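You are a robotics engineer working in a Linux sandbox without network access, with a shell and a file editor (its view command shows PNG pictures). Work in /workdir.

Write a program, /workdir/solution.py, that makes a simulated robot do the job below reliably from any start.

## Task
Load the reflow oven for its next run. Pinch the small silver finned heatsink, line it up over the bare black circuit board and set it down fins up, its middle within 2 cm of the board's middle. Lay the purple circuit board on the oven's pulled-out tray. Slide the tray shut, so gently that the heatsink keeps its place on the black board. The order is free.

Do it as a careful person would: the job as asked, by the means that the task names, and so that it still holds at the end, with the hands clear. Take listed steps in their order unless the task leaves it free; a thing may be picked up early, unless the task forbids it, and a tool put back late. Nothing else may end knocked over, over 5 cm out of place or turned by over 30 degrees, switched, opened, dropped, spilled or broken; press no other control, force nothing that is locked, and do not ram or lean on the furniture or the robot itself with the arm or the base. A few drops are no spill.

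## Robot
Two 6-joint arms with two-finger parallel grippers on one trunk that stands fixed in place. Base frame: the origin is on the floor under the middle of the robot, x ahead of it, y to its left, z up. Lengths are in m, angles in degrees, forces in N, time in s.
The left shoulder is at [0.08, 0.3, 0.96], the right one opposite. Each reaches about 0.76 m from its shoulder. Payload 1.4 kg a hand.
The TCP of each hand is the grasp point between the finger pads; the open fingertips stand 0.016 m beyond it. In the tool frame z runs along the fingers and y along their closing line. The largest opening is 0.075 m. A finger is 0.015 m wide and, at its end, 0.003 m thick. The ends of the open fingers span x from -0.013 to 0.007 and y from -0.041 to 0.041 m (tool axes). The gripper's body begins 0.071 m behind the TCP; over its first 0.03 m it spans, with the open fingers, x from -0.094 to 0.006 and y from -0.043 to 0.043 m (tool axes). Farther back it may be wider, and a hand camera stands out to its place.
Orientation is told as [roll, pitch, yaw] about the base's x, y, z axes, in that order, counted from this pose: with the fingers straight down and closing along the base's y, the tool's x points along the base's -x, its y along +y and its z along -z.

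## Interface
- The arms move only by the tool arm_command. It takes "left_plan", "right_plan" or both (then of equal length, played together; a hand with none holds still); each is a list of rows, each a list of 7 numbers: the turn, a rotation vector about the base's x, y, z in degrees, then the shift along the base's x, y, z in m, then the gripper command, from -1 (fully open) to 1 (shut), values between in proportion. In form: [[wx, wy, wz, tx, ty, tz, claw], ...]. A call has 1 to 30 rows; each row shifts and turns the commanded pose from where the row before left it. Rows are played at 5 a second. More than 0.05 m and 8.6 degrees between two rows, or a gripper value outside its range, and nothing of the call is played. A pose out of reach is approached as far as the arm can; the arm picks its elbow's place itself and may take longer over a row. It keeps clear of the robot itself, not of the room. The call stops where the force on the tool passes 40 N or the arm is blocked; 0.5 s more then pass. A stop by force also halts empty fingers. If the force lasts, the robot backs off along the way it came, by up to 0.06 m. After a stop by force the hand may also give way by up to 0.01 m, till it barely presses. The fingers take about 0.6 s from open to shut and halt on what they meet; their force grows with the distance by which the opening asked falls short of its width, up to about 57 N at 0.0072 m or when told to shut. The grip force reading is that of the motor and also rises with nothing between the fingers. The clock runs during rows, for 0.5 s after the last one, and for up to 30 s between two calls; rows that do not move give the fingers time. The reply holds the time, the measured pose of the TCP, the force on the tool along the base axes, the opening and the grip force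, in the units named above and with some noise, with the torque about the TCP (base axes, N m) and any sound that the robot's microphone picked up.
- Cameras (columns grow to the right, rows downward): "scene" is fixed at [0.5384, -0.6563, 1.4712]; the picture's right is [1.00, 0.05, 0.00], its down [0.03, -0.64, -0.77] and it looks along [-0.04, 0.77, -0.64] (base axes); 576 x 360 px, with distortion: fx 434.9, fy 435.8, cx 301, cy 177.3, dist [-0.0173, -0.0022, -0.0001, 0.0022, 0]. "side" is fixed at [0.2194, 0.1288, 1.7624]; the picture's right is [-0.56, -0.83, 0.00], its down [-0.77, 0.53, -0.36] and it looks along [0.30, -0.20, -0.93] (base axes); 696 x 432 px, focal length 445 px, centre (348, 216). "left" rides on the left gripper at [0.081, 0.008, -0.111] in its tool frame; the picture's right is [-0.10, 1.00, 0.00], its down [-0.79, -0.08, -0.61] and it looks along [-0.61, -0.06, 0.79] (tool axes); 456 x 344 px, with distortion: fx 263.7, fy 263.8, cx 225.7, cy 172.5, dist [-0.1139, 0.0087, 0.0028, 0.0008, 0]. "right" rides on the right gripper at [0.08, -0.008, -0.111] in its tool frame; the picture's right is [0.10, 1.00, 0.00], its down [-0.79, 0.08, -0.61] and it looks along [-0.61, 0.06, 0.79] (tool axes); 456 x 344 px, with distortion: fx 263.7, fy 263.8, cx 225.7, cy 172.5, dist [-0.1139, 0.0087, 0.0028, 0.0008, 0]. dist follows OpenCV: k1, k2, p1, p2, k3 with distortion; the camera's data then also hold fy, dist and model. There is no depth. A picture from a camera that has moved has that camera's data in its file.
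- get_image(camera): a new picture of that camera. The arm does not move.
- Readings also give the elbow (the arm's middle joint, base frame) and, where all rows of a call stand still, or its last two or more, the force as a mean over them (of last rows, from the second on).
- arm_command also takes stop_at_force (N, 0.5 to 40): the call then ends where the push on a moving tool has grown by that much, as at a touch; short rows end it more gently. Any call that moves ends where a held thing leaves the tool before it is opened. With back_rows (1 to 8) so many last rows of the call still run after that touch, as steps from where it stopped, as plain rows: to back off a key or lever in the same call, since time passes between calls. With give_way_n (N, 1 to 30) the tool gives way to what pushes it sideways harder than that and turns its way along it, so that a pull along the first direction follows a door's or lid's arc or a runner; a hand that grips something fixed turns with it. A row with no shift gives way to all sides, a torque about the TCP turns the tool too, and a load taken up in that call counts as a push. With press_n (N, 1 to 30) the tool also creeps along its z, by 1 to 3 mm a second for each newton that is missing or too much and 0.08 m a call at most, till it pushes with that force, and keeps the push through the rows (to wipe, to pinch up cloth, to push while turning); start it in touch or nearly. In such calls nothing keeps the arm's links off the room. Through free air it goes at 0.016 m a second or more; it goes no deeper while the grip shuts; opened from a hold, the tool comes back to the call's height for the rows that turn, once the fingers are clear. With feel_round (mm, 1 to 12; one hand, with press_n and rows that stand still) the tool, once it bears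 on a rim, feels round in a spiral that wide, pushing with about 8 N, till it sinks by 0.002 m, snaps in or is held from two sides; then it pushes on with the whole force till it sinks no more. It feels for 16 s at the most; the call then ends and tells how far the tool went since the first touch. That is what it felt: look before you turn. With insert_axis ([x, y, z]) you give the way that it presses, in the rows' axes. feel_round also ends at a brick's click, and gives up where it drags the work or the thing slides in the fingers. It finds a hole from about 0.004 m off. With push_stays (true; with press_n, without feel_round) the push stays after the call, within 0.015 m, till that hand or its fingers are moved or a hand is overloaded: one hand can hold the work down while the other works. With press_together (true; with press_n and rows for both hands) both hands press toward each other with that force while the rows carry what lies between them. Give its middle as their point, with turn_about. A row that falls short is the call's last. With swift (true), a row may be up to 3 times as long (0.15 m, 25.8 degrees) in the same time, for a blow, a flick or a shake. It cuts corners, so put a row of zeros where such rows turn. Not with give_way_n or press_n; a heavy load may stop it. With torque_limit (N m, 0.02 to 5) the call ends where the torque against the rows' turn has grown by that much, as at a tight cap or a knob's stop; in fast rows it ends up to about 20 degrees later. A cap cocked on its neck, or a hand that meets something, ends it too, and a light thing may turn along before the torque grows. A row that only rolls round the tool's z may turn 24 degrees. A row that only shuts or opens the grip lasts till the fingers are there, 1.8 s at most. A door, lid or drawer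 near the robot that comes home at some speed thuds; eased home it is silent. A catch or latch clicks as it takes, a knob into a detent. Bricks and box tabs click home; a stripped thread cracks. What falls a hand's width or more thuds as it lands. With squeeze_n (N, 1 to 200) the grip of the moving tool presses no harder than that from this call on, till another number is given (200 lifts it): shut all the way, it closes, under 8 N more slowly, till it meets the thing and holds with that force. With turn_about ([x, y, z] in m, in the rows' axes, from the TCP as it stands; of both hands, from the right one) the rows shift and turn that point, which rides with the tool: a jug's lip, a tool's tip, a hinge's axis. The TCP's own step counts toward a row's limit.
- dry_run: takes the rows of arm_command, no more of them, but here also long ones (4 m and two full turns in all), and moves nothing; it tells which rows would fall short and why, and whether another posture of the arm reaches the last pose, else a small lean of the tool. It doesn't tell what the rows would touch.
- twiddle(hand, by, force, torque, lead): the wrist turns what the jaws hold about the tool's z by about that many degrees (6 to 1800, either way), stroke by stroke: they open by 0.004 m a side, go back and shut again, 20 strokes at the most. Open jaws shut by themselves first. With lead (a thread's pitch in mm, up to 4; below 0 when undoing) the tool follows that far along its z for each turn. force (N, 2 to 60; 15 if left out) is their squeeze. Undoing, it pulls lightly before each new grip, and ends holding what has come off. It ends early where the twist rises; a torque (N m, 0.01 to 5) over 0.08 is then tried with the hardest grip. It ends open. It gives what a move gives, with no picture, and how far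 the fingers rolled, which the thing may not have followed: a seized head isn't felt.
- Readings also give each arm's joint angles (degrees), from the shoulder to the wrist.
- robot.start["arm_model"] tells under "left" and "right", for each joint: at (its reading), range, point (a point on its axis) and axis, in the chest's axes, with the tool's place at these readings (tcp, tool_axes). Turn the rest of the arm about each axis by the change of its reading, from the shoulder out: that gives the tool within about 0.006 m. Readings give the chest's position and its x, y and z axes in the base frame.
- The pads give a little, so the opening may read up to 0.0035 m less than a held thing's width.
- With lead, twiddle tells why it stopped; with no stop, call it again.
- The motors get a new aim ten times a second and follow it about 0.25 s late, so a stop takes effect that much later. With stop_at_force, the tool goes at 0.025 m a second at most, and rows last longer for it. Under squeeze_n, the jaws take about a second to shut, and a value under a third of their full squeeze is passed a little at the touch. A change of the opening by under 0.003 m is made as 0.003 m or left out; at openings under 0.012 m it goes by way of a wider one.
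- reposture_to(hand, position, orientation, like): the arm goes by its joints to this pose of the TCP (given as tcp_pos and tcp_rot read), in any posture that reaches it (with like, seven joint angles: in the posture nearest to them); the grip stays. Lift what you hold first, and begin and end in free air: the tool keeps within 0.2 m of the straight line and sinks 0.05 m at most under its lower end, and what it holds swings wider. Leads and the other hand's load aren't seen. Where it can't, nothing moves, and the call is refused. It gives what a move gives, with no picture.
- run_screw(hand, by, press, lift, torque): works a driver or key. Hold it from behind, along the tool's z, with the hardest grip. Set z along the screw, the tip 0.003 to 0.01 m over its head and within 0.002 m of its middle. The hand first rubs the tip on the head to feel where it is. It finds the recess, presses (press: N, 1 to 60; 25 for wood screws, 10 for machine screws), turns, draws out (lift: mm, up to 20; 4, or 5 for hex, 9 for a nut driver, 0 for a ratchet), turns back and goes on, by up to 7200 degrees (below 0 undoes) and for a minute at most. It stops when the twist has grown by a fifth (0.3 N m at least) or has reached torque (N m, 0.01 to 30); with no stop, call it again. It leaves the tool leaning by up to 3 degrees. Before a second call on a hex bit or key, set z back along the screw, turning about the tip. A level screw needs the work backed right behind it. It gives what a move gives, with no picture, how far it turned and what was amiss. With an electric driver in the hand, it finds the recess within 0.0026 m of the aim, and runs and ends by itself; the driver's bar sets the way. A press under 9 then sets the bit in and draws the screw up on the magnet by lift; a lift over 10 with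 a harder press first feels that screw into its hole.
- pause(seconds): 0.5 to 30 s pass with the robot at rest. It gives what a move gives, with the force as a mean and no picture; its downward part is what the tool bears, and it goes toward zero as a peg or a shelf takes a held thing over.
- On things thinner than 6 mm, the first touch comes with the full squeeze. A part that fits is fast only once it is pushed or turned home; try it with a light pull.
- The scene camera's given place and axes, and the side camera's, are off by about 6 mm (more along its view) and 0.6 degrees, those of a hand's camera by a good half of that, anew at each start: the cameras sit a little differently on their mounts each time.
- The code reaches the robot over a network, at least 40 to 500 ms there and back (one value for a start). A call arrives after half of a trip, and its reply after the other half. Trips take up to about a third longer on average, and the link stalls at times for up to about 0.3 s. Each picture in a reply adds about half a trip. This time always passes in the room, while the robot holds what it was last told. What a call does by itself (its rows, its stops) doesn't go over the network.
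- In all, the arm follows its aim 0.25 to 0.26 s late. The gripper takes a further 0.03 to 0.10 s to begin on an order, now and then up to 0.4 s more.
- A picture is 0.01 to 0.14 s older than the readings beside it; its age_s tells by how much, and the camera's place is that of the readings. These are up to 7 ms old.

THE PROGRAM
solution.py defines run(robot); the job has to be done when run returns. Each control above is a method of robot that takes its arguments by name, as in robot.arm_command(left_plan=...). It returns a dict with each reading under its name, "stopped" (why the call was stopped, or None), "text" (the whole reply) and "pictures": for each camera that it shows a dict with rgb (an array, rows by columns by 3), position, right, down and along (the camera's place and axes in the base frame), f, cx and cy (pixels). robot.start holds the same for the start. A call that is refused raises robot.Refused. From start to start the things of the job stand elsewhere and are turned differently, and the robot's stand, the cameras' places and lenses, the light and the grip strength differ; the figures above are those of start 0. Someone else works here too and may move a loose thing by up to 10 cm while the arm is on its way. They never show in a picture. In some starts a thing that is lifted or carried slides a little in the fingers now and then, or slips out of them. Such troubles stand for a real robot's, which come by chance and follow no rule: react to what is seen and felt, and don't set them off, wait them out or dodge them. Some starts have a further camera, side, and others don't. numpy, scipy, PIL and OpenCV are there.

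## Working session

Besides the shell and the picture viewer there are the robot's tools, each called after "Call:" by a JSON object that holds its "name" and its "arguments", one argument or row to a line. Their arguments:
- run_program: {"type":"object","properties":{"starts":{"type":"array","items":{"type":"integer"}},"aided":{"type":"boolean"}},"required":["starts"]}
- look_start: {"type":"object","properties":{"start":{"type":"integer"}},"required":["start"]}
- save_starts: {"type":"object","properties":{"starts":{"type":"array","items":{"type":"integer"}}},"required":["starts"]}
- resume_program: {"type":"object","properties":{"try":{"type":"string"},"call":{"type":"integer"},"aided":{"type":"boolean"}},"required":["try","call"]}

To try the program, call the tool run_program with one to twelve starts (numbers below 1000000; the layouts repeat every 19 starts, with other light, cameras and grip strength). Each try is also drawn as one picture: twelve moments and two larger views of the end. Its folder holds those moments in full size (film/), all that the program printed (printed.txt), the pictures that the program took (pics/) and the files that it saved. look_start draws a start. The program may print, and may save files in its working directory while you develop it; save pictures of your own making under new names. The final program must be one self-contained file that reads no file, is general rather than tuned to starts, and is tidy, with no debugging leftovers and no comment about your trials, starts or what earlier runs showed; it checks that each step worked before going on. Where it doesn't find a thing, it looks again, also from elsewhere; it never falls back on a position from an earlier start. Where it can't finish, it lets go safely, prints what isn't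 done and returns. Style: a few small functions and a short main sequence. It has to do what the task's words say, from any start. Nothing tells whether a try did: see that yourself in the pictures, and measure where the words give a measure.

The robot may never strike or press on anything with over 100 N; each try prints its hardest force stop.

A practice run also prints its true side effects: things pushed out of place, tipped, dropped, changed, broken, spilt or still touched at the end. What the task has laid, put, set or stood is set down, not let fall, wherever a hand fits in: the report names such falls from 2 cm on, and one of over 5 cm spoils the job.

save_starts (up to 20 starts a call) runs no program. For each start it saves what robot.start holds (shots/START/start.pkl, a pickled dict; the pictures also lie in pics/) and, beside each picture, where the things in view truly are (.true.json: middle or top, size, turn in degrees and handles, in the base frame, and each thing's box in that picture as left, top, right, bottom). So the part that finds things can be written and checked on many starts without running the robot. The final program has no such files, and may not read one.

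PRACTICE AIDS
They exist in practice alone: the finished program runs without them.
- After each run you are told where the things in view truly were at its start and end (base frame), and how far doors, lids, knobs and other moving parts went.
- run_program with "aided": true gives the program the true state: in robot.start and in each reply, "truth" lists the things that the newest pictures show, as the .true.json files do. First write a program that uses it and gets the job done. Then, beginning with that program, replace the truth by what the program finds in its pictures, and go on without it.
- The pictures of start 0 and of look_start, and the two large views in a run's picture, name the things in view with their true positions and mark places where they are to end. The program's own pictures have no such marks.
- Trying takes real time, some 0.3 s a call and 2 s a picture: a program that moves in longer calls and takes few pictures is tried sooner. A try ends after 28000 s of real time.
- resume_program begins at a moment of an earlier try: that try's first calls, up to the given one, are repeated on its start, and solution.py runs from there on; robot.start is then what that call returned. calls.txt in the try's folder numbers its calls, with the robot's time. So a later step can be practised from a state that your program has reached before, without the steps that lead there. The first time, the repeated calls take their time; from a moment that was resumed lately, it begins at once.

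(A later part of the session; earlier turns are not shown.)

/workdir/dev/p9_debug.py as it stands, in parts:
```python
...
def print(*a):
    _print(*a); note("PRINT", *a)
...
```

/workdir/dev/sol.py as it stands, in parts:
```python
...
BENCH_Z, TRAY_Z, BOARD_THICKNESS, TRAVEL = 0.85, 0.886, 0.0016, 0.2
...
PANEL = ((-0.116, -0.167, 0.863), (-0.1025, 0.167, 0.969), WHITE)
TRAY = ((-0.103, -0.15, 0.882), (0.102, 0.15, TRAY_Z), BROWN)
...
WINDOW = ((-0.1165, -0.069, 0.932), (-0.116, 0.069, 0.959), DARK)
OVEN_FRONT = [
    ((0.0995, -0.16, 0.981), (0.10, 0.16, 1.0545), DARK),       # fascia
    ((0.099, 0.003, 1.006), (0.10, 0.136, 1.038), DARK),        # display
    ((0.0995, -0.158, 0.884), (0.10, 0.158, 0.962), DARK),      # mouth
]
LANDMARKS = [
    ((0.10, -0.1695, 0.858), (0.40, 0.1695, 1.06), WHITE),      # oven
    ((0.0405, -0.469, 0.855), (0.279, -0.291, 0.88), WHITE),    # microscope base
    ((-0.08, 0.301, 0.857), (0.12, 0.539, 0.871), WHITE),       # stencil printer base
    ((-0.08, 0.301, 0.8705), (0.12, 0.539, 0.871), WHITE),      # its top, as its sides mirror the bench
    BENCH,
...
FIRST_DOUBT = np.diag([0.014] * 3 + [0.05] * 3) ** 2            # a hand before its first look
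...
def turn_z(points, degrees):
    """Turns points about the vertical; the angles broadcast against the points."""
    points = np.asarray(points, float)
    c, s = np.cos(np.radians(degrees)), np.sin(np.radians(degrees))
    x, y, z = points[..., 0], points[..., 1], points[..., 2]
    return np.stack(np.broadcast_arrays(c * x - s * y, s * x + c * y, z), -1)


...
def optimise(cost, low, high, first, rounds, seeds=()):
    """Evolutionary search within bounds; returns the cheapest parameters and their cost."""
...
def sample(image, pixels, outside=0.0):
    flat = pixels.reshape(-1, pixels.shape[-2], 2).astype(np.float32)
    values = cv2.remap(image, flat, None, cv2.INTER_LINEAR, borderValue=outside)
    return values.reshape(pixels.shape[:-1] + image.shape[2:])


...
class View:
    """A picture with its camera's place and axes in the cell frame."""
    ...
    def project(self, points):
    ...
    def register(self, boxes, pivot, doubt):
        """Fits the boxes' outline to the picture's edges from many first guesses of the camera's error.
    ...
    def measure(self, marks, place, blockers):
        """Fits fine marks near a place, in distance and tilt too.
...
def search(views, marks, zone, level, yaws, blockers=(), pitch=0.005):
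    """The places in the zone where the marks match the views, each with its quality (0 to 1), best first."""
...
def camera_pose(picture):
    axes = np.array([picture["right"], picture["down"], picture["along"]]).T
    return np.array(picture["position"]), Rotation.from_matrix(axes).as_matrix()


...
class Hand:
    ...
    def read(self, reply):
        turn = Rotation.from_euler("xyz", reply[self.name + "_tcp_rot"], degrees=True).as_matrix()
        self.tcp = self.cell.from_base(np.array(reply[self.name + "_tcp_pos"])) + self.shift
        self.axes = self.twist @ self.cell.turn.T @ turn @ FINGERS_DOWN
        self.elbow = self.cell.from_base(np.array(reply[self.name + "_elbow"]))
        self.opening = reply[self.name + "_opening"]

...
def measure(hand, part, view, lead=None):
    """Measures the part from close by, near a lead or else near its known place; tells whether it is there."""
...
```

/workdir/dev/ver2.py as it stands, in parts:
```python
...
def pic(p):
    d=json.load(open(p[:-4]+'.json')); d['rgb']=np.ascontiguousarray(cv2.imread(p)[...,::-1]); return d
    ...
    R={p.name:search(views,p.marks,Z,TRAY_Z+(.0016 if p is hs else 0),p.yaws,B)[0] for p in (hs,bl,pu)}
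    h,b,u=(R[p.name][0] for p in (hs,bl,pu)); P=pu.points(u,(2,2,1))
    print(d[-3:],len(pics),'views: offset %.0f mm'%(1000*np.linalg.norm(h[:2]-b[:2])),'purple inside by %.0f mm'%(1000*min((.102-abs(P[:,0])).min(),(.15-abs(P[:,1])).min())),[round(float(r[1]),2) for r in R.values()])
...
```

View /workdir/view/a.png

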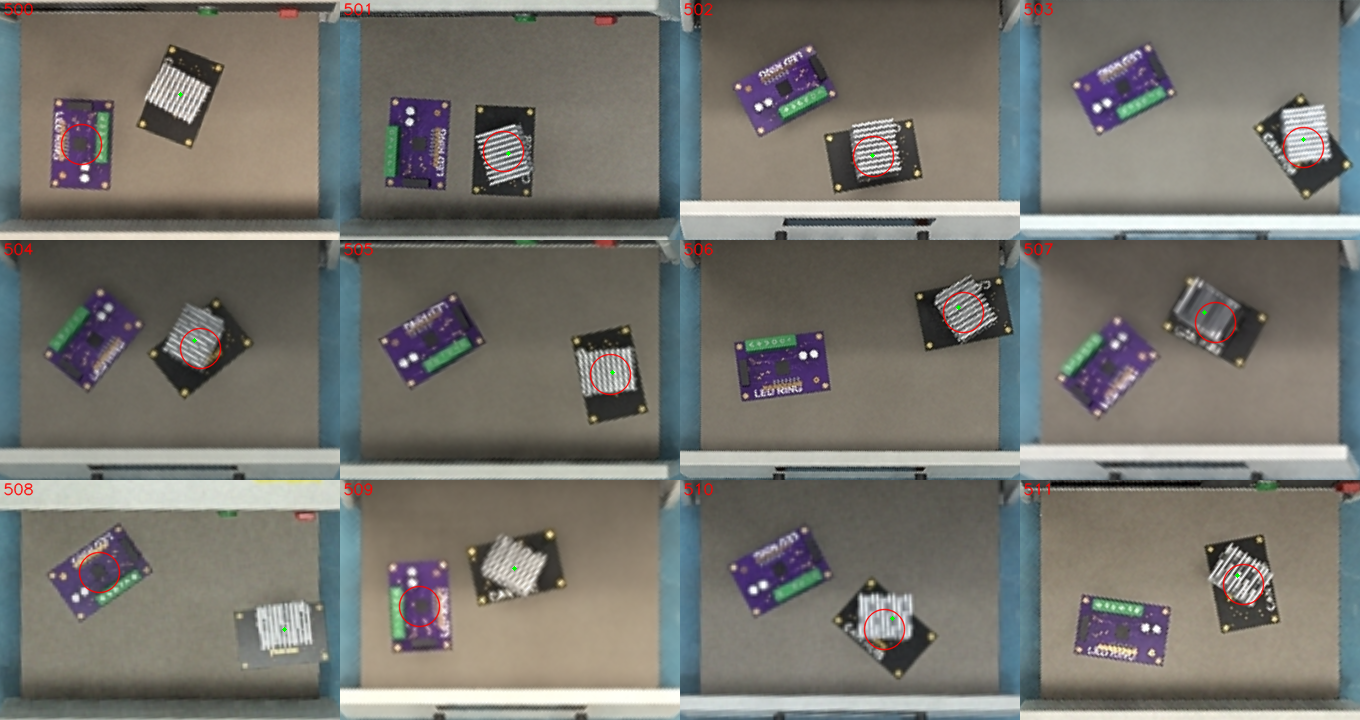

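```bash
cd /workdir/dev && python - <<'E'
s=open('ver2.py').read()
s=s.replace("""    h,b,u=(R""","""    R[bl.name]=[r for r in search(views,bl.marks,Z,TRAY_Z,bl.yaws,B) if np.linalg.norm(r[0][:2]-R[pu.name][0][:2])>.05][0]
    A=sorted(glob.glob(d+'/pics/*.png')); i=[i for i,p in enumerate(A) if 'scene' in p][-2]+1
    while 'side' in A[i]: i+=1
    p=pic(A[i]); e,a=camera_pose(p); v=View(p,e-o[:3],a); piv=v.eye+.12*a[:,2]
    v=v.register(LANDMARKS+OVEN_FRONT+[PANEL,TRAY,WINDOW],piv,FIRST_DOUBT)[0]
    def fine(part,near):
        x,y,l,_=near; g=search([v],part.marks,((x-.025,x+.025),(y-.025,y+.025)),l,part.yaws,B)[0][0]
        m,t,q=max((v.measure(part.details,k,B) for k in (near,g,g+[0,0,0,90])),key=lambda f:f[2])
        return (v.eye+(m-v.eye)*(l+part.details[0][0]-v.eye[2])/(m[2]-v.eye[2]))[:2],q
    hc,hq=fine(hs,R[hs.name][0])
    from scipy.optimize import minimize
    b0=R[bl.name][0]
    def padscore(f):
        tot=0
        for z,t,i_,o_ in bl.details[:4]:
            c=[sample(v.image,v.project(np.dstack([f[:,None,:2]+turn_z(np.c_[k,0*k[:,0]],f[:,2:])[...,:2],np.full((len(f),len(k)),.8876)])))@np.array(t) for k in (i_,o_)]
            tot=tot+np.tanh((c[0]-c[1])/.1).mean(1).clip(0)**2
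        return -tot
    s0=b0[[0,1,3]]; bc,bq=optimise(padscore,s0-[.012,.012,5],s0+[.012,.012,5],6000,10)
    print('   close: offset %.0f mm (fins %.2f, pads %.1f), to board from afar %.0f mm'%(1000*np.linalg.norm(hc-bc[:2]),hq,-bq,1000*np.linalg.norm(hc-b0[:2])),end='  ')
    h,b,u=(R""")
open('ver2.py','w').write(s)
E
python ver2.py 038
```

```text
   close: offset 3 mm (fins 0.98, pads 2.4), to board from afar 9 mm  500 2 views: offset 2 mm purple inside by 30 mm [0.62, 0.51, 0.63]
   close: offset 6 mm (fins 0.99, pads 2.9), to board from afar 10 mm  501 2 views: offset 5 mm purple inside by 25 mm [0.78, 0.63, 0.7]
   close: offset 2 mm (fins 1.00, pads 2.3), to board from afar 6 mm  502 2 views: offset 1 mm purple inside by 25 mm [0.75, 0.61, 0.7]
   close: offset 11 mm (fins 1.00, pads 1.9), to board from afar 14 mm  503 2 views: offset 8 mm purple inside by 23 mm [0.59, 0.52, 0.7]
   close: offset 10 mm (fins 0.96, pads 2.4), to board from afar 15 mm  504 2 views: offset 10 mm purple inside by 22 mm [0.47, 0.44, 0.57]
   close: offset 4 mm (fins 1.00, pads 1.5), to board from afar 7 mm  505 2 views: offset 2 mm purple inside by 19 mm [0.63, 0.49, 0.68]
   close: offset 2 mm (fins 0.91, pads 1.9), to board from afar 1 mm  506 2 views: offset 7 mm purple inside by 34 mm [0.63, 0.54, 0.75]
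   close: offset 8 mm (fins 0.92, pads 2.5), to board from afar 13 mm  507 2 views: offset 15 mm purple inside by 15 mm [0.4, 0.48, 0.55]
   close: offset 13 mm (fins 0.99, pads 1.4), to board from afar 17 mm  508 2 views: offset 6 mm purple inside by 24 mm [0.46, 0.29, 0.58]
   close: offset 2 mm (fins 0.96, pads 2.3), to board from afar 9 mm  509 2 views: offset 2 mm purple inside by 28 mm [0.44, 0.35, 0.56]
   close: offset 10 mm (fins 1.00, pads 1.7), to board from afar 14 mm  510 2 views: offset 14 mm purple inside by 26 mm [0.45, 0.54, 0.69]
   close: offset 10 mm (fins 0.99, pads 2.4), to board from afar 15 mm  511 2 views: offset 10 mm purple inside by 33 mm [0.74, 0.6, 0.7]
```

View /workdir/runs/038_start501/film.png

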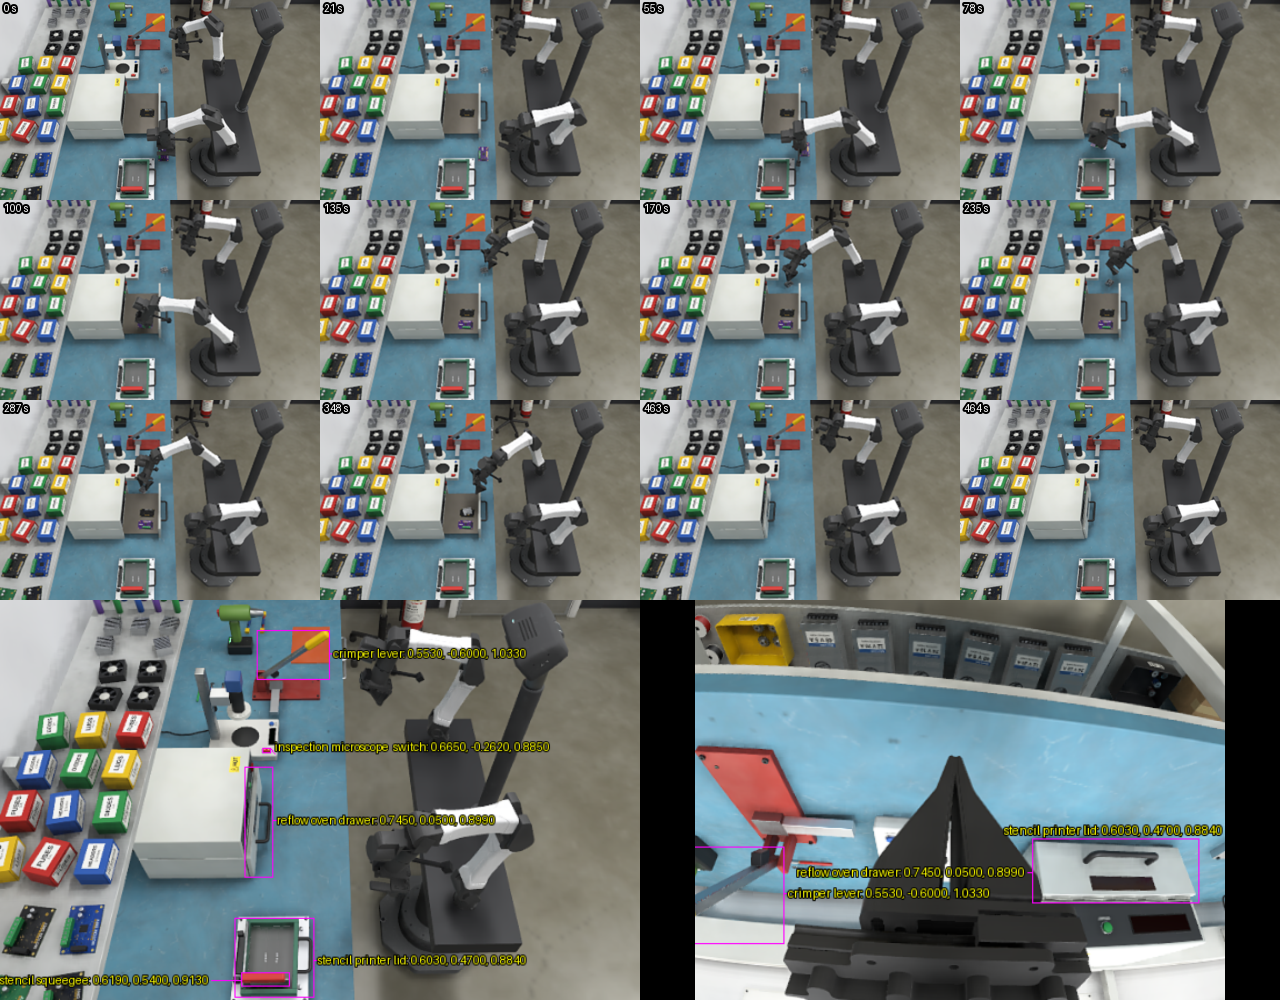

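Call:
{"name": "run_program", "arguments": {
  "starts": [512,513,514,515,516,517,518,519,520,521,522,523]
}}

```text
start 512: the program ran to its end; ended at 349 s after 222 calls; force stops 0; side effects: none; picture: runs/039_start512/film.png
truly, at the start (base frame, m): heatsink middle [0.558, -0.192, 0.861], turned 97.0 degrees; bare bus board middle [0.582, -0.026, 0.887], turned -154.0 degrees; lighting board middle [0.42, 0.102, 0.857], turned 109.0 degrees; reflow oven tray top [0.59, 0.0, 0.886], turned -90.0 degrees; reflow oven drawer middle [0.545, 0.0, 0.899], slid to 0.2 (shut 0.0, open 0.2); stencil printer lid middle [0.603, 0.42, 0.884], turned to -0.0 degrees (shut 0.0, open 100.0); inspection microscope  switch middle [0.665, -0.312, 0.885], turned to -7.0 degrees (shut -7.0, open 7.0); stencil squeegee middle [0.619, 0.49, 0.913], slid to 0.0 (shut 0.0, open 0.14); inspection microscope save button middle [0.655, -0.44, 0.883], slid to -0.0 (shut 0.0, open 0.003); reflow oven power switch middle [0.684, -0.12, 1.022], turned to -7.0 degrees (shut -7.0, open 7.0); inspection microscope middle [0.75, -0.38, 1.015], turned -90.0 degrees; reflow oven start button middle [0.686, -0.05, 1.022], slid to -0.0 (shut 0.0, open 0.003); crimper lever middle [0.553, -0.65, 1.033], turned to -38.0 degrees (shut -38.0, open 2.0); microscope head middle [0.762, -0.38, 1.072], slid to 0.0 (shut 0.0, open 0.03)
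truly, at the end (base frame, m): reflow oven drawer middle [0.745, 0.0, 0.899], slid to 0.0 (shut 0.0, open 0.2); stencil printer lid middle [0.603, 0.42, 0.884], turned to -0.0 degrees (shut 0.0, open 100.0); stencil squeegee middle [0.619, 0.49, 0.913], slid to 0.0 (shut 0.0, open 0.14); inspection microscope  switch middle [0.665, -0.312, 0.885], turned to -7.0 degrees (shut -7.0, open 7.0); crimper lever middle [0.553, -0.65, 1.033], turned to -38.0 degrees (shut -38.0, open 2.0); inspection microscope save button middle [0.655, -0.44, 0.883], slid to -0.0 (shut 0.0, open 0.003)
truly, parts that move: reflow oven drawer slides from 0 (shut) to 200 (open) mm: 200 at the start, -0 to 200 on the way, 0 at the end; stencil printer lid turns from 0 (shut) to 100 (open) degrees: -0 at the start, -0 to -0 on the way, -0 at the end; inspection microscope  switch turns from -7 (shut) to 7 (open) degrees: -7 at the start, -7 to -7 on the way, -7 at the end; stencil squeegee slides from 0 (shut) to 140 (open) mm: 0 at the start, 0 to 0 on the way, 0 at the end; inspection microscope save button slides from 0 (shut) to 3 (open) mm: -0 at the start, -0 to -0 on the way, -0 at the end; reflow oven power switch turns from -7 (shut) to 7 (open) degrees: -7 at the start, -7 to -7 on the way, -7 at the end; reflow oven start button slides from 0 (shut) to 3 (open) mm: -0 at the start, -0 to -0 on the way, -0 at the end; crimper lever turns from -38 (shut) to 2 (open) degrees: -38 at the start, -38 to -38 on the way, -38 at the end
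Done: the tray is loaded and shut.

start 513: the program ran to its end; ended at 368 s after 222 calls; force stops 0; side effects: none; picture: runs/039_start513/film.png
truly, at the start (base frame, m): heatsink middle [0.617, -0.248, 0.861], turned 110.0 degrees; bare bus board middle [0.683, -0.096, 0.887], turned 153.0 degrees; lighting board middle [0.479, 0.145, 0.857], turned -171.0 degrees; reflow oven tray top [0.64, -0.05, 0.886], turned -90.0 degrees; reflow oven drawer middle [0.595, -0.05, 0.899], slid to 0.2 (shut 0.0, open 0.2); stencil printer lid middle [0.653, 0.37, 0.884], turned to -0.0 degrees (shut 0.0, open 100.0); stencil squeegee middle [0.669, 0.44, 0.913], slid to 0.0 (shut 0.0, open 0.14); inspection microscope save button middle [0.705, -0.49, 0.883], slid to -0.0 (shut 0.0, open 0.003); reflow oven power switch middle [0.734, -0.17, 1.022], turned to -7.0 degrees (shut -7.0, open 7.0); reflow oven start button middle [0.736, -0.1, 1.022], slid to -0.0 (shut 0.0, open 0.003); inspection microscope middle [0.8, -0.43, 1.015], turned -90.0 degrees
truly, at the end (base frame, m): reflow oven drawer middle [0.795, -0.05, 0.899], slid to 0.0 (shut 0.0, open 0.2); stencil printer lid middle [0.653, 0.37, 0.884], turned to -0.0 degrees (shut 0.0, open 100.0); stencil squeegee middle [0.669, 0.44, 0.913], slid to 0.0 (shut 0.0, open 0.14)
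truly, parts that move: reflow oven drawer slides from 0 (shut) to 200 (open) mm: 200 at the start, -0 to 200 on the way, 0 at the end; stencil printer lid turns from 0 (shut) to 100 (open) degrees: -0 at the start, -0 to -0 on the way, -0 at the end; stencil squeegee slides from 0 (shut) to 140 (open) mm: 0 at the start, 0 to 0 on the way, 0 at the end; inspection microscope save button slides from 0 (shut) to 3 (open) mm: -0 at the start, -0 to -0 on the way, -0 at the end; reflow oven power switch turns from -7 (shut) to 7 (open) degrees: -7 at the start, -7 to -7 on the way, -7 at the end; reflow oven start button slides from 0 (shut) to 3 (open) mm: -0 at the start, -0 to -0 on the way, -0 at the end; inspection microscope  switch turns from -7 (shut) to 7 (open) degrees: -7 at the start, -7 to -7 on the way, -7 at the end; crimper lever turns from -38 (shut) to 2 (open) degrees: -38 at the start, -38 to -38 on the way, -38 at the end
Done: the tray is loaded and shut.

start 514: the program ran to its end; ended at 376 s after 252 calls; force stops 0; side effects: none; picture: runs/039_start514/film.png
truly, at the start (base frame, m): heatsink middle [0.414, -0.088, 0.861], turned 65.0 degrees; bare bus board middle [0.549, 0.042, 0.887], turned -84.0 degrees; lighting board middle [0.484, 0.361, 0.857], turned -165.0 degrees; reflow oven tray top [0.54, 0.15, 0.886], turned -90.0 degrees; reflow oven drawer middle [0.495, 0.15, 0.899], slid to 0.2 (shut 0.0, open 0.2); inspection microscope save button middle [0.605, -0.29, 0.883], slid to -0.0 (shut 0.0, open 0.003); inspection microscope  switch middle [0.615, -0.162, 0.885], turned to -7.0 degrees (shut -7.0, open 7.0); crimper lever middle [0.503, -0.5, 1.033], turned to -38.0 degrees (shut -38.0, open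 2.0); inspection microscope middle [0.7, -0.23, 1.015], turned -90.0 degrees; stencil printer lid middle [0.553, 0.57, 0.884], turned to -0.0 degrees (shut 0.0, open 100.0); microscope head middle [0.712, -0.23, 1.072], slid to 0.0 (shut 0.0, open 0.03); reflow oven start button middle [0.636, 0.1, 1.022], slid to -0.0 (shut 0.0, open 0.003); microscope focus dial middle [0.8, -0.258, 0.99], turned to 0.1 degrees (shut 0.0, open 180.0); stencil squeegee middle [0.569, 0.64, 0.913], slid to 0.0 (shut 0.0, open 0.14); reflow oven power switch middle [0.634, 0.03, 1.022], turned to -7.0 degrees (shut -7.0, open 7.0)
truly, at the end (base frame, m): reflow oven drawer middle [0.695, 0.15, 0.899], slid to 0.0 (shut 0.0, open 0.2); crimper lever middle [0.503, -0.5, 1.033], turned to -38.0 degrees (shut -38.0, open 2.0); inspection microscope save button middle [0.605, -0.29, 0.883], slid to -0.0 (shut 0.0, open 0.003); stencil printer lid middle [0.553, 0.57, 0.884], turned to -0.0 degrees (shut 0.0, open 100.0); inspection microscope  switch middle [0.615, -0.162, 0.885], turned to -7.0 degrees (shut -7.0, open 7.0); reflow oven start button middle [0.636, 0.1, 1.022], slid to -0.0 (shut 0.0, open 0.003); stencil squeegee middle [0.569, 0.64, 0.913], slid to 0.0 (shut 0.0, open 0.14); microscope head middle [0.712, -0.23, 1.072], slid to 0.0 (shut 0.0, open 0.03)
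truly, parts that move: reflow oven drawer slides from 0 (shut) to 200 (open) mm: 200 at the start, -0 to 200 on the way, 0 at the end; inspection microscope save button slides from 0 (shut) to 3 (open) mm: -0 at the start, -0 to -0 on the way, -0 at the end; inspection microscope  switch turns from -7 (shut) to 7 (open) degrees: -7 at the start, -7 to -7 on the way, -7 at the end; crimper lever turns from -38 (shut) to 2 (open) degrees: -38 at the start, -38 to -38 on the way, -38 at the end; stencil printer lid turns from 0 (shut) to 100 (open) degrees: -0 at the start, -0 to -0 on the way, -0 at the end; microscope head slides from 0 (shut) to 30 (open) mm: 0 at the start, 0 to 0 on the way, 0 at the end; reflow oven start button slides from 0 (shut) to 3 (open) mm: -0 at the start, -0 to -0 on the way, -0 at the end; microscope focus dial turns from 0 (shut) to 180 (open) degrees: 0.1 at the start, 0.1 to 0.1 on the way, 0.1 at the end
Looking again: the right arm was stopped: stopped in row 4 (right hand): the held thing left the tool; the commanded pose is now the measured one.
While putting it back: the heatsink slipped out of the fingers.
Done: the tray is loaded and shut.

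start 515: the program ran to its end; ended at 460 s after 277 calls; force stops 0; side effects: none; picture: runs/039_start515/film.png
truly, at the start (base frame, m): heatsink middle [0.584, -0.181, 0.861], turned 63.0 degrees; bare bus board middle [0.609, 0.025, 0.887], turned 119.0 degrees; lighting board middle [0.437, 0.262, 0.857], turned 112.0 degrees; reflow oven tray top [0.59, 0.0, 0.886], turned -90.0 degrees; reflow oven drawer middle [0.545, 0.0, 0.899], slid to 0.2 (shut 0.0, open 0.2); stencil printer lid middle [0.603, 0.42, 0.884], turned to -0.0 degrees (shut 0.0, open 100.0); inspection microscope  switch middle [0.665, -0.312, 0.885], turned to -7.0 degrees (shut -7.0, open 7.0); inspection microscope save button middle [0.655, -0.44, 0.883], slid to -0.0 (shut 0.0, open 0.003); stencil squeegee middle [0.619, 0.49, 0.913], slid to 0.0 (shut 0.0, open 0.14); reflow oven power switch middle [0.684, -0.12, 1.022], turned to -7.0 degrees (shut -7.0, open 7.0); inspection microscope middle [0.75, -0.38, 1.015], turned -90.0 degrees; reflow oven start button middle [0.686, -0.05, 1.022], slid to -0.0 (shut 0.0, open 0.003); microscope head middle [0.762, -0.38, 1.072], slid to 0.0 (shut 0.0, open 0.03)
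truly, at the end (base frame, m): reflow oven drawer middle [0.745, 0.0, 0.899], slid to 0.0 (shut 0.0, open 0.2); stencil printer lid middle [0.603, 0.42, 0.884], turned to -0.0 degrees (shut 0.0, open 100.0); stencil squeegee middle [0.619, 0.49, 0.913], slid to 0.0 (shut 0.0, open 0.14); inspection microscope  switch middle [0.665, -0.312, 0.885], turned to -7.0 degrees (shut -7.0, open 7.0); crimper lever middle [0.553, -0.65, 1.033], turned to -38.0 degrees (shut -38.0, open 2.0); inspection microscope save button middle [0.655, -0.44, 0.883], slid to -0.0 (shut 0.0, open 0.003)
truly, parts that move: reflow oven drawer slides from 0 (shut) to 200 (open) mm: 200 at the start, -0 to 200 on the way, 0 at the end; stencil printer lid turns from 0 (shut) to 100 (open) degrees: -0 at the start, -0 to -0 on the way, -0 at the end; inspection microscope  switch turns from -7 (shut) to 7 (open) degrees: -7 at the start, -7 to -7 on the way, -7 at the end; inspection microscope save button slides from 0 (shut) to 3 (open) mm: -0 at the start, -0 to -0 on the way, -0 at the end; stencil squeegee slides from 0 (shut) to 140 (open) mm: 0 at the start, 0 to 0 on the way, 0 at the end; reflow oven power switch turns from -7 (shut) to 7 (open) degrees: -7 at the start, -7 to -7 on the way, -7 at the end; reflow oven start button slides from 0 (shut) to 3 (open) mm: -0 at the start, -0 to -0 on the way, -0 at the end; microscope head slides from 0 (shut) to 30 (open) mm: 0 at the start, 0 to 0 on the way, 0 at the end
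Looking again: no clear way for the left hand.
Done: the tray is loaded and shut.

start 516: the program ran to its end; ended at 668 s after 359 calls; force stops 0; side effects: none; picture: runs/039_start516/film.png
truly, at the start (base frame, m): heatsink middle [0.455, -0.339, 0.861], turned 133.0 degrees; bare bus board middle [0.577, 0.017, 0.887], turned 112.0 degrees; lighting board middle [0.433, 0.238, 0.857], turned -47.0 degrees; reflow oven tray top [0.59, 0.0, 0.886], turned -90.0 degrees; reflow oven drawer middle [0.545, 0.0, 0.899], slid to 0.2 (shut 0.0, open 0.2); stencil printer lid middle [0.603, 0.42, 0.884], turned to -0.0 degrees (shut 0.0, open 100.0); stencil squeegee middle [0.619, 0.49, 0.913], slid to 0.0 (shut 0.0, open 0.14); crimper lever middle [0.553, -0.65, 1.033], turned to -38.0 degrees (shut -38.0, open 2.0); inspection microscope save button middle [0.655, -0.44, 0.883], slid to -0.0 (shut 0.0, open 0.003); inspection microscope  switch middle [0.665, -0.312, 0.885], turned to -7.0 degrees (shut -7.0, open 7.0); silicone mat middle [0.52, -0.93, 0.852], turned -90.0 degrees
truly, at the end (base frame, m): reflow oven drawer middle [0.745, 0.0, 0.899], slid to 0.0 (shut 0.0, open 0.2); stencil printer lid middle [0.603, 0.42, 0.884], turned to -0.0 degrees (shut 0.0, open 100.0); crimper lever middle [0.553, -0.65, 1.033], turned to -38.0 degrees (shut -38.0, open 2.0); stencil squeegee middle [0.619, 0.49, 0.913], slid to 0.0 (shut 0.0, open 0.14); inspection microscope  switch middle [0.665, -0.312, 0.885], turned to -7.0 degrees (shut -7.0, open 7.0); inspection microscope save button middle [0.655, -0.44, 0.883], slid to -0.0 (shut 0.0, open 0.003)
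truly, parts that move: reflow oven drawer slides from 0 (shut) to 200 (open) mm: 200 at the start, -0 to 200 on the way, 0 at the end; stencil printer lid turns from 0 (shut) to 100 (open) degrees: -0 at the start, -0 to -0 on the way, -0 at the end; stencil squeegee slides from 0 (shut) to 140 (open) mm: 0 at the start, 0 to 0 on the way, 0 at the end; crimper lever turns from -38 (shut) to 2 (open) degrees: -38 at the start, -38 to -38 on the way, -38 at the end; inspection microscope save button slides from 0 (shut) to 3 (open) mm: -0 at the start, -0 to -0 on the way, -0 at the end; inspection microscope  switch turns from -7 (shut) to 7 (open) degrees: -7 at the start, -7 to -7 on the way, -7 at the end; reflow oven start button slides from 0 (shut) to 3 (open) mm: -0 at the start, -0 to -0 on the way, -0 at the end; reflow oven power switch turns from -7 (shut) to 7 (open) degrees: -7 at the start, -7 to -7 on the way, -7 at the end
Looking again: the left arm was stopped: stopped in row 3 (left hand): the held thing left the tool; the commanded pose is now the measured one.
While putting it back: the purple board slipped out of the fingers.
Done: the tray is loaded and shut.

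start 517: the program ran to its end; ended at 347 s after 228 calls; force stops 0; side effects: none; picture: runs/039_start517/film.png
truly, at the start (base frame, m): heatsink middle [0.406, -0.256, 0.861], turned -10.0 degrees; bare bus board middle [0.496, 0.116, 0.887], turned -49.0 degrees; lighting board middle [0.444, 0.306, 0.857], turned -104.0 degrees; reflow oven tray top [0.49, 0.1, 0.886], turned -90.0 degrees; reflow oven drawer middle [0.445, 0.1, 0.899], slid to 0.2 (shut 0.0, open 0.2); stencil printer lid middle [0.503, 0.52, 0.884], turned to -0.0 degrees (shut 0.0, open 100.0); inspection microscope save button middle [0.555, -0.34, 0.883], slid to -0.0 (shut 0.0, open 0.003); inspection microscope  switch middle [0.565, -0.212, 0.885], turned to -7.0 degrees (shut -7.0, open 7.0); stencil squeegee middle [0.519, 0.59, 0.913], slid to 0.0 (shut 0.0, open 0.14); crimper lever middle [0.453, -0.55, 1.033], turned to -38.0 degrees (shut -38.0, open 2.0); reflow oven start button middle [0.586, 0.05, 1.022], slid to -0.0 (shut 0.0, open 0.003); inspection microscope middle [0.65, -0.28, 1.015], turned -90.0 degrees; reflow oven power switch middle [0.584, -0.02, 1.022], turned to -7.0 degrees (shut -7.0, open 7.0); microscope head middle [0.662, -0.28, 1.072], slid to 0.0 (shut 0.0, open 0.03); reflow oven middle [0.74, 0.1, 0.955], turned -90.0 degrees
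truly, at the end (base frame, m): reflow oven drawer middle [0.645, 0.1, 0.899], slid to 0.0 (shut 0.0, open 0.2); crimper lever middle [0.453, -0.55, 1.033], turned to -38.0 degrees (shut -38.0, open 2.0); inspection microscope save button middle [0.555, -0.34, 0.883], slid to -0.0 (shut 0.0, open 0.003); stencil printer lid middle [0.503, 0.52, 0.884], turned to -0.0 degrees (shut 0.0, open 100.0); inspection microscope  switch middle [0.565, -0.212, 0.885], turned to -7.0 degrees (shut -7.0, open 7.0); stencil squeegee middle [0.519, 0.59, 0.913], slid to 0.0 (shut 0.0, open 0.14); microscope head middle [0.662, -0.28, 1.072], slid to 0.0 (shut 0.0, open 0.03); inspection microscope middle [0.65, -0.28, 1.015], turned -90.0 degrees; reflow oven start button middle [0.586, 0.05, 1.022], slid to -0.0 (shut 0.0, open 0.003); reflow oven power switch middle [0.584, -0.02, 1.022], turned to -7.0 degrees (shut -7.0, open 7.0)
truly, parts that move: reflow oven drawer slides from 0 (shut) to 200 (open) mm: 200 at the start, -0 to 200 on the way, 0 at the end; stencil printer lid turns from 0 (shut) to 100 (open) degrees: -0 at the start, -0 to -0 on the way, -0 at the end; inspection microscope save button slides from 0 (shut) to 3 (open) mm: -0 at the start, -0 to -0 on the way, -0 at the end; inspection microscope  switch turns from -7 (shut) to 7 (open) degrees: -7 at the start, -7 to -7 on the way, -7 at the end; stencil squeegee slides from 0 (shut) to 140 (open) mm: 0 at the start, 0 to 0 on the way, 0 at the end; crimper lever turns from -38 (shut) to 2 (open) degrees: -38 at the start, -38 to -38 on the way, -38 at the end; reflow oven start button slides from 0 (shut) to 3 (open) mm: -0 at the start, -0 to -0 on the way, -0 at the end; reflow oven power switch turns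 from -7 (shut) to 7 (open) degrees: -7 at the start, -7 to -7 on the way, -7 at the end
Done: the tray is loaded and shut.

start 518: the program ran to its end; ended at 489 s after 302 calls; force stops 0; side effects: none; picture: runs/039_start518/film.png
truly, at the start (base frame, m): heatsink middle [0.594, -0.4, 0.861], turned -85.0 degrees; bare bus board middle [0.633, -0.056, 0.887], turned 158.0 degrees; lighting board middle [0.568, 0.14, 0.857], turned -139.0 degrees; reflow oven tray top [0.59, -0.05, 0.886], turned -90.0 degrees; reflow oven drawer middle [0.545, -0.05, 0.899], slid to 0.2 (shut 0.0, open 0.2); stencil printer lid middle [0.603, 0.37, 0.884], turned to -0.0 degrees (shut 0.0, open 100.0); stencil squeegee middle [0.619, 0.44, 0.913], slid to 0.0 (shut 0.0, open 0.14); crimper lever middle [0.553, -0.7, 1.033], turned to -38.0 degrees (shut -38.0, open 2.0); inspection microscope save button middle [0.655, -0.49, 0.883], slid to -0.0 (shut 0.0, open 0.003); inspection microscope  switch middle [0.665, -0.362, 0.885], turned to -7.0 degrees (shut -7.0, open 7.0)
truly, at the end (base frame, m): reflow oven drawer middle [0.745, -0.05, 0.899], slid to 0.0 (shut 0.0, open 0.2); stencil printer lid middle [0.603, 0.37, 0.884], turned to -0.0 degrees (shut 0.0, open 100.0); stencil squeegee middle [0.619, 0.44, 0.913], slid to 0.0 (shut 0.0, open 0.14); inspection microscope  switch middle [0.665, -0.362, 0.885], turned to -7.0 degrees (shut -7.0, open 7.0); reflow oven power switch middle [0.684, -0.17, 1.022], turned to -7.0 degrees (shut -7.0, open 7.0); inspection microscope save button middle [0.655, -0.49, 0.883], slid to -0.0 (shut 0.0, open 0.003)
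truly, parts that move: reflow oven drawer slides from 0 (shut) to 200 (open) mm: 200 at the start, -0 to 200 on the way, 0 at the end; stencil printer lid turns from 0 (shut) to 100 (open) degrees: -0 at the start, -0 to -0 on the way, -0 at the end; stencil squeegee slides from 0 (shut) to 140 (open) mm: 0 at the start, 0 to 0 on the way, 0 at the end; crimper lever turns from -38 (shut) to 2 (open) degrees: -38 at the start, -38 to -38 on the way, -38 at the end; inspection microscope save button slides from 0 (shut) to 3 (open) mm: -0 at the start, -0 to -0 on the way, -0 at the end; inspection microscope  switch turns from -7 (shut) to 7 (open) degrees: -7 at the start, -7 to -7 on the way, -7 at the end; reflow oven power switch turns from -7 (shut) to 7 (open) degrees: -7 at the start, -7 to -7 on the way, -7 at the end; reflow oven start button slides from 0 (shut) to 3 (open) mm: -0 at the start, -0 to -0 on the way, -0 at the end
Looking again: the purple board is not where it seemed to be.
Done: the tray is loaded and shut.

start 519: the program ran to its end; ended at 361 s after 233 calls; force stops 0; side effects: none; picture: runs/039_start519/film.png
truly, at the start (base frame, m): heatsink middle [0.571, -0.347, 0.861], turned 16.0 degrees; bare bus board middle [0.614, -0.011, 0.887], turned 158.0 degrees; lighting board middle [0.433, 0.207, 0.857], turned 158.0 degrees; reflow oven tray top [0.59, 0.0, 0.886], turned -90.0 degrees; reflow oven drawer middle [0.545, 0.0, 0.899], slid to 0.2 (shut 0.0, open 0.2); stencil printer lid middle [0.603, 0.42, 0.884], turned to -0.0 degrees (shut 0.0, open 100.0); stencil squeegee middle [0.619, 0.49, 0.913], slid to 0.0 (shut 0.0, open 0.14); crimper lever middle [0.553, -0.65, 1.033], turned to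 -38.0 degrees (shut -38.0, open 2.0); inspection microscope save button middle [0.655, -0.44, 0.883], slid to -0.0 (shut 0.0, open 0.003); inspection microscope  switch middle [0.665, -0.312, 0.885], turned to -7.0 degrees (shut -7.0, open 7.0); silicone mat middle [0.52, -0.93, 0.852], turned -90.0 degrees
truly, at the end (base frame, m): reflow oven drawer middle [0.745, 0.0, 0.899], slid to 0.0 (shut 0.0, open 0.2); stencil printer lid middle [0.603, 0.42, 0.884], turned to -0.0 degrees (shut 0.0, open 100.0); stencil squeegee middle [0.619, 0.49, 0.913], slid to 0.0 (shut 0.0, open 0.14); inspection microscope  switch middle [0.665, -0.312, 0.885], turned to -7.0 degrees (shut -7.0, open 7.0); inspection microscope save button middle [0.655, -0.44, 0.883], slid to -0.0 (shut 0.0, open 0.003); crimper lever middle [0.553, -0.65, 1.033], turned to -38.0 degrees (shut -38.0, open 2.0); reflow oven power switch middle [0.684, -0.12, 1.022], turned to -7.0 degrees (shut -7.0, open 7.0)
truly, parts that move: reflow oven drawer slides from 0 (shut) to 200 (open) mm: 200 at the start, -0 to 200 on the way, 0 at the end; stencil printer lid turns from 0 (shut) to 100 (open) degrees: -0 at the start, -0 to -0 on the way, -0 at the end; stencil squeegee slides from 0 (shut) to 140 (open) mm: 0 at the start, 0 to 0 on the way, 0 at the end; crimper lever turns from -38 (shut) to 2 (open) degrees: -38 at the start, -38 to -38 on the way, -38 at the end; inspection microscope save button slides from 0 (shut) to 3 (open) mm: -0 at the start, -0 to -0 on the way, -0 at the end; inspection microscope  switch turns from -7 (shut) to 7 (open) degrees: -7 at the start, -7 to -7 on the way, -7 at the end; reflow oven start button slides from 0 (shut) to 3 (open) mm: -0 at the start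, -0 to -0 on the way, -0 at the end; reflow oven power switch turns from -7 (shut) to 7 (open) degrees: -7 at the start, -7 to -7 on the way, -7 at the end
Done: the tray is loaded and shut.

start 520: the program ran to its end; ended at 444 s after 257 calls; force stops 0; side effects: none; picture: runs/039_start520/film.png
truly, at the start (base frame, m): heatsink middle [0.45, -0.327, 0.861], turned 17.0 degrees; bare bus board middle [0.559, 0.056, 0.887], turned -3.0 degrees; lighting board middle [0.46, 0.316, 0.857], turned -91.0 degrees; reflow oven tray top [0.59, 0.05, 0.886], turned -90.0 degrees; reflow oven drawer middle [0.545, 0.05, 0.899], slid to 0.2 (shut 0.0, open 0.2); stencil printer lid middle [0.603, 0.47, 0.884], turned to -0.0 degrees (shut 0.0, open 100.0); stencil squeegee middle [0.619, 0.54, 0.913], slid to 0.0 (shut 0.0, open 0.14); crimper lever middle [0.553, -0.6, 1.033], turned to -38.0 degrees (shut -38.0, open 2.0); inspection microscope save button middle [0.655, -0.39, 0.883], slid to -0.0 (shut 0.0, open 0.003); inspection microscope  switch middle [0.665, -0.262, 0.885], turned to -7.0 degrees (shut -7.0, open 7.0)
truly, at the end (base frame, m): reflow oven drawer middle [0.745, 0.05, 0.899], slid to 0.0 (shut 0.0, open 0.2); stencil printer lid middle [0.603, 0.47, 0.884], turned to -0.0 degrees (shut 0.0, open 100.0); crimper lever middle [0.553, -0.6, 1.033], turned to -38.0 degrees (shut -38.0, open 2.0); inspection microscope save button middle [0.655, -0.39, 0.883], slid to -0.0 (shut 0.0, open 0.003); stencil squeegee middle [0.619, 0.54, 0.913], slid to 0.0 (shut 0.0, open 0.14); inspection microscope  switch middle [0.665, -0.262, 0.885], turned to -7.0 degrees (shut -7.0, open 7.0)
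truly, parts that move: reflow oven drawer slides from 0 (shut) to 200 (open) mm: 200 at the start, -0 to 200 on the way, 0 at the end; stencil printer lid turns from 0 (shut) to 100 (open) degrees: -0 at the start, -0 to -0 on the way, -0 at the end; stencil squeegee slides from 0 (shut) to 140 (open) mm: 0 at the start, 0 to 0 on the way, 0 at the end; crimper lever turns from -38 (shut) to 2 (open) degrees: -38 at the start, -38 to -38 on the way, -38 at the end; inspection microscope save button slides from 0 (shut) to 3 (open) mm: -0 at the start, -0 to -0 on the way, -0 at the end; inspection microscope  switch turns from -7 (shut) to 7 (open) degrees: -7 at the start, -7 to -7 on the way, -7 at the end; reflow oven start button slides from 0 (shut) to 3 (open) mm: -0 at the start, -0 to -0 on the way, -0 at the end; reflow oven power switch turns from -7 (shut) to 7 (open) degrees: -7 at the start, -7 to -7 on the way, -7 at the end
Looking again: the heatsink is not where it seemed to be.
Done: the tray is loaded and shut.

start 521: the program ran to its end; ended at 343 s after 226 calls; force stops 0; side effects: none; picture: runs/039_start521/film.png
truly, at the start (base frame, m): heatsink middle [0.506, -0.25, 0.861], turned -113.0 degrees; bare bus board middle [0.503, -0.073, 0.887], turned 100.0 degrees; lighting board middle [0.501, 0.2, 0.857], turned 84.0 degrees; reflow oven tray top [0.54, -0.05, 0.886], turned -90.0 degrees; reflow oven drawer middle [0.495, -0.05, 0.899], slid to 0.2 (shut 0.0, open 0.2); stencil printer lid middle [0.553, 0.37, 0.884], turned to -0.0 degrees (shut 0.0, open 100.0); stencil squeegee middle [0.569, 0.44, 0.913], slid to 0.0 (shut 0.0, open 0.14); inspection microscope  switch middle [0.615, -0.362, 0.885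], turned to -7.0 degrees (shut -7.0, open 7.0); inspection microscope save button middle [0.605, -0.49, 0.883], slid to -0.0 (shut 0.0, open 0.003); reflow oven power switch middle [0.634, -0.17, 1.022], turned to -7.0 degrees (shut -7.0, open 7.0); reflow oven start button middle [0.636, -0.1, 1.022], slid to -0.0 (shut 0.0, open 0.003); inspection microscope middle [0.7, -0.43, 1.015], turned -90.0 degrees; microscope head middle [0.712, -0.43, 1.072], slid to 0.0 (shut 0.0, open 0.03); encoder board middle [0.48, 0.71, 0.857], turned -90.0 degrees
truly, at the end (base frame, m): reflow oven drawer middle [0.695, -0.05, 0.899], slid to 0.0 (shut 0.0, open 0.2); stencil printer lid middle [0.553, 0.37, 0.884], turned to -0.0 degrees (shut 0.0, open 100.0); stencil squeegee middle [0.569, 0.44, 0.913], slid to 0.0 (shut 0.0, open 0.14); inspection microscope  switch middle [0.615, -0.362, 0.885], turned to -7.0 degrees (shut -7.0, open 7.0); reflow oven power switch middle [0.634, -0.17, 1.022], turned to -7.0 degrees (shut -7.0, open 7.0); inspection microscope save button middle [0.605, -0.49, 0.883], slid to -0.0 (shut 0.0, open 0.003); reflow oven start button middle [0.636, -0.1, 1.022], slid to -0.0 (shut 0.0, open 0.003); crimper lever middle [0.503, -0.7, 1.033], turned to -38.0 degrees (shut -38.0, open 2.0); microscope head middle [0.712, -0.43, 1.072], slid to 0.0 (shut 0.0, open 0.03)
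truly, parts that move: reflow oven drawer slides from 0 (shut) to 200 (open) mm: 200 at the start, -0 to 200 on the way, 0 at the end; stencil printer lid turns from 0 (shut) to 100 (open) degrees: -0 at the start, -0 to -0 on the way, -0 at the end; stencil squeegee slides from 0 (shut) to 140 (open) mm: 0 at the start, 0 to 0 on the way, 0 at the end; inspection microscope  switch turns from -7 (shut) to 7 (open) degrees: -7 at the start, -7 to -7 on the way, -7 at the end; inspection microscope save button slides from 0 (shut) to 3 (open) mm: -0 at the start, -0 to -0 on the way, -0 at the end; reflow oven power switch turns from -7 (shut) to 7 (open) degrees: -7 at the start, -7 to -7 on the way, -7 at the end; reflow oven start button slides from 0 (shut) to 3 (open) mm: -0 at the start, -0 to -0 on the way, -0 at the end; microscope head slides from 0 (shut) to 30 (open) mm: 0 at the start, 0 to 0 on the way, 0 at the end
Done: the tray is loaded and shut.

start 522: the program ran to its end; ended at 307 s after 201 calls; force stops 0; side effects: none; picture: runs/039_start522/film.png
truly, at the start (base frame, m): heatsink middle [0.44, -0.281, 0.861], turned -166.0 degrees; bare bus board middle [0.563, -0.163, 0.887], turned -145.0 degrees; lighting board middle [0.456, 0.197, 0.857], turned 117.0 degrees; reflow oven tray top [0.59, -0.05, 0.886], turned -90.0 degrees; reflow oven drawer middle [0.545, -0.05, 0.899], slid to 0.2 (shut 0.0, open 0.2); stencil printer lid middle [0.603, 0.37, 0.884], turned to -0.0 degrees (shut 0.0, open 100.0); stencil squeegee middle [0.619, 0.44, 0.913], slid to 0.0 (shut 0.0, open 0.14); inspection microscope save button middle [0.655, -0.49, 0.883], slid to -0.0 (shut 0.0, open 0.003); inspection microscope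  switch middle [0.665, -0.362, 0.885], turned to -7.0 degrees (shut -7.0, open 7.0); encoder board middle [0.53, 0.71, 0.857], turned -90.0 degrees
truly, at the end (base frame, m): reflow oven drawer middle [0.745, -0.05, 0.899], slid to 0.0 (shut 0.0, open 0.2); stencil printer lid middle [0.603, 0.37, 0.884], turned to -0.0 degrees (shut 0.0, open 100.0); stencil squeegee middle [0.619, 0.44, 0.913], slid to 0.0 (shut 0.0, open 0.14); inspection microscope  switch middle [0.665, -0.362, 0.885], turned to -7.0 degrees (shut -7.0, open 7.0); inspection microscope save button middle [0.655, -0.49, 0.883], slid to -0.0 (shut 0.0, open 0.003); reflow oven power switch middle [0.684, -0.17, 1.022], turned to -7.0 degrees (shut -7.0, open 7.0)
truly, parts that move: reflow oven drawer slides from 0 (shut) to 200 (open) mm: 200 at the start, -0 to 200 on the way, 0 at the end; stencil printer lid turns from 0 (shut) to 100 (open) degrees: -0 at the start, -0 to -0 on the way, -0 at the end; stencil squeegee slides from 0 (shut) to 140 (open) mm: 0 at the start, 0 to 0 on the way, 0 at the end; inspection microscope save button slides from 0 (shut) to 3 (open) mm: -0 at the start, -0 to -0 on the way, -0 at the end; inspection microscope  switch turns from -7 (shut) to 7 (open) degrees: -7 at the start, -7 to -7 on the way, -7 at the end; reflow oven power switch turns from -7 (shut) to 7 (open) degrees: -7 at the start, -7 to -7 on the way, -7 at the end; reflow oven start button slides from 0 (shut) to 3 (open) mm: -0 at the start, -0 to -0 on the way, -0 at the end; crimper lever turns from -38 (shut) to 2 (open) degrees: -38 at the start, -38 to -38 on the way, -38 at the end
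Done: the tray is loaded and shut.

start 523: the program ran to its end; ended at 297 s after 199 calls; force stops 0; side effects: none; picture: runs/039_start523/film.png
truly, at the start (base frame, m): heatsink middle [0.556, -0.255, 0.861], turned 103.0 degrees; bare bus board middle [0.601, -0.031, 0.887], turned 129.0 degrees; lighting board middle [0.47, 0.25, 0.857], turned 3.0 degrees; reflow oven tray top [0.59, 0.0, 0.886], turned -90.0 degrees; reflow oven drawer middle [0.545, 0.0, 0.899], slid to 0.2 (shut 0.0, open 0.2); stencil printer lid middle [0.603, 0.42, 0.884], turned to -0.0 degrees (shut 0.0, open 100.0); inspection microscope  switch middle [0.665, -0.312, 0.885], turned to -7.0 degrees (shut -7.0, open 7.0); stencil squeegee middle [0.619, 0.49, 0.913], slid to 0.0 (shut 0.0, open 0.14); inspection microscope save button middle [0.655, -0.44, 0.883], slid to -0.0 (shut 0.0, open 0.003); reflow oven power switch middle [0.684, -0.12, 1.022], turned to -7.0 degrees (shut -7.0, open 7.0); inspection microscope middle [0.75, -0.38, 1.015], turned -90.0 degrees; reflow oven start button middle [0.686, -0.05, 1.022], slid to -0.0 (shut 0.0, open 0.003); microscope head middle [0.762, -0.38, 1.072], slid to 0.0 (shut 0.0, open 0.03)
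truly, at the end (base frame, m): reflow oven drawer middle [0.745, 0.0, 0.899], slid to 0.0 (shut 0.0, open 0.2); stencil printer lid middle [0.603, 0.42, 0.884], turned to -0.0 degrees (shut 0.0, open 100.0); stencil squeegee middle [0.619, 0.49, 0.913], slid to 0.0 (shut 0.0, open 0.14); inspection microscope  switch middle [0.665, -0.312, 0.885], turned to -7.0 degrees (shut -7.0, open 7.0); crimper lever middle [0.553, -0.65, 1.033], turned to -38.0 degrees (shut -38.0, open 2.0); inspection microscope save button middle [0.655, -0.44, 0.883], slid to -0.0 (shut 0.0, open 0.003)
truly, parts that move: reflow oven drawer slides from 0 (shut) to 200 (open) mm: 200 at the start, -0 to 200 on the way, 0 at the end; stencil printer lid turns from 0 (shut) to 100 (open) degrees: -0 at the start, -0 to -0 on the way, -0 at the end; inspection microscope  switch turns from -7 (shut) to 7 (open) degrees: -7 at the start, -7 to -7 on the way, -7 at the end; stencil squeegee slides from 0 (shut) to 140 (open) mm: 0 at the start, 0 to 0 on the way, 0 at the end; inspection microscope save button slides from 0 (shut) to 3 (open) mm: -0 at the start, -0 to -0 on the way, -0 at the end; reflow oven power switch turns from -7 (shut) to 7 (open) degrees: -7 at the start, -7 to -7 on the way, -7 at the end; reflow oven start button slides from 0 (shut) to 3 (open) mm: -0 at the start, -0 to -0 on the way, -0 at the end; microscope head slides from 0 (shut) to 30 (open) mm: 0 at the start, 0 to 0 on the way, 0 at the end
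Done: the tray is loaded and shut.
```

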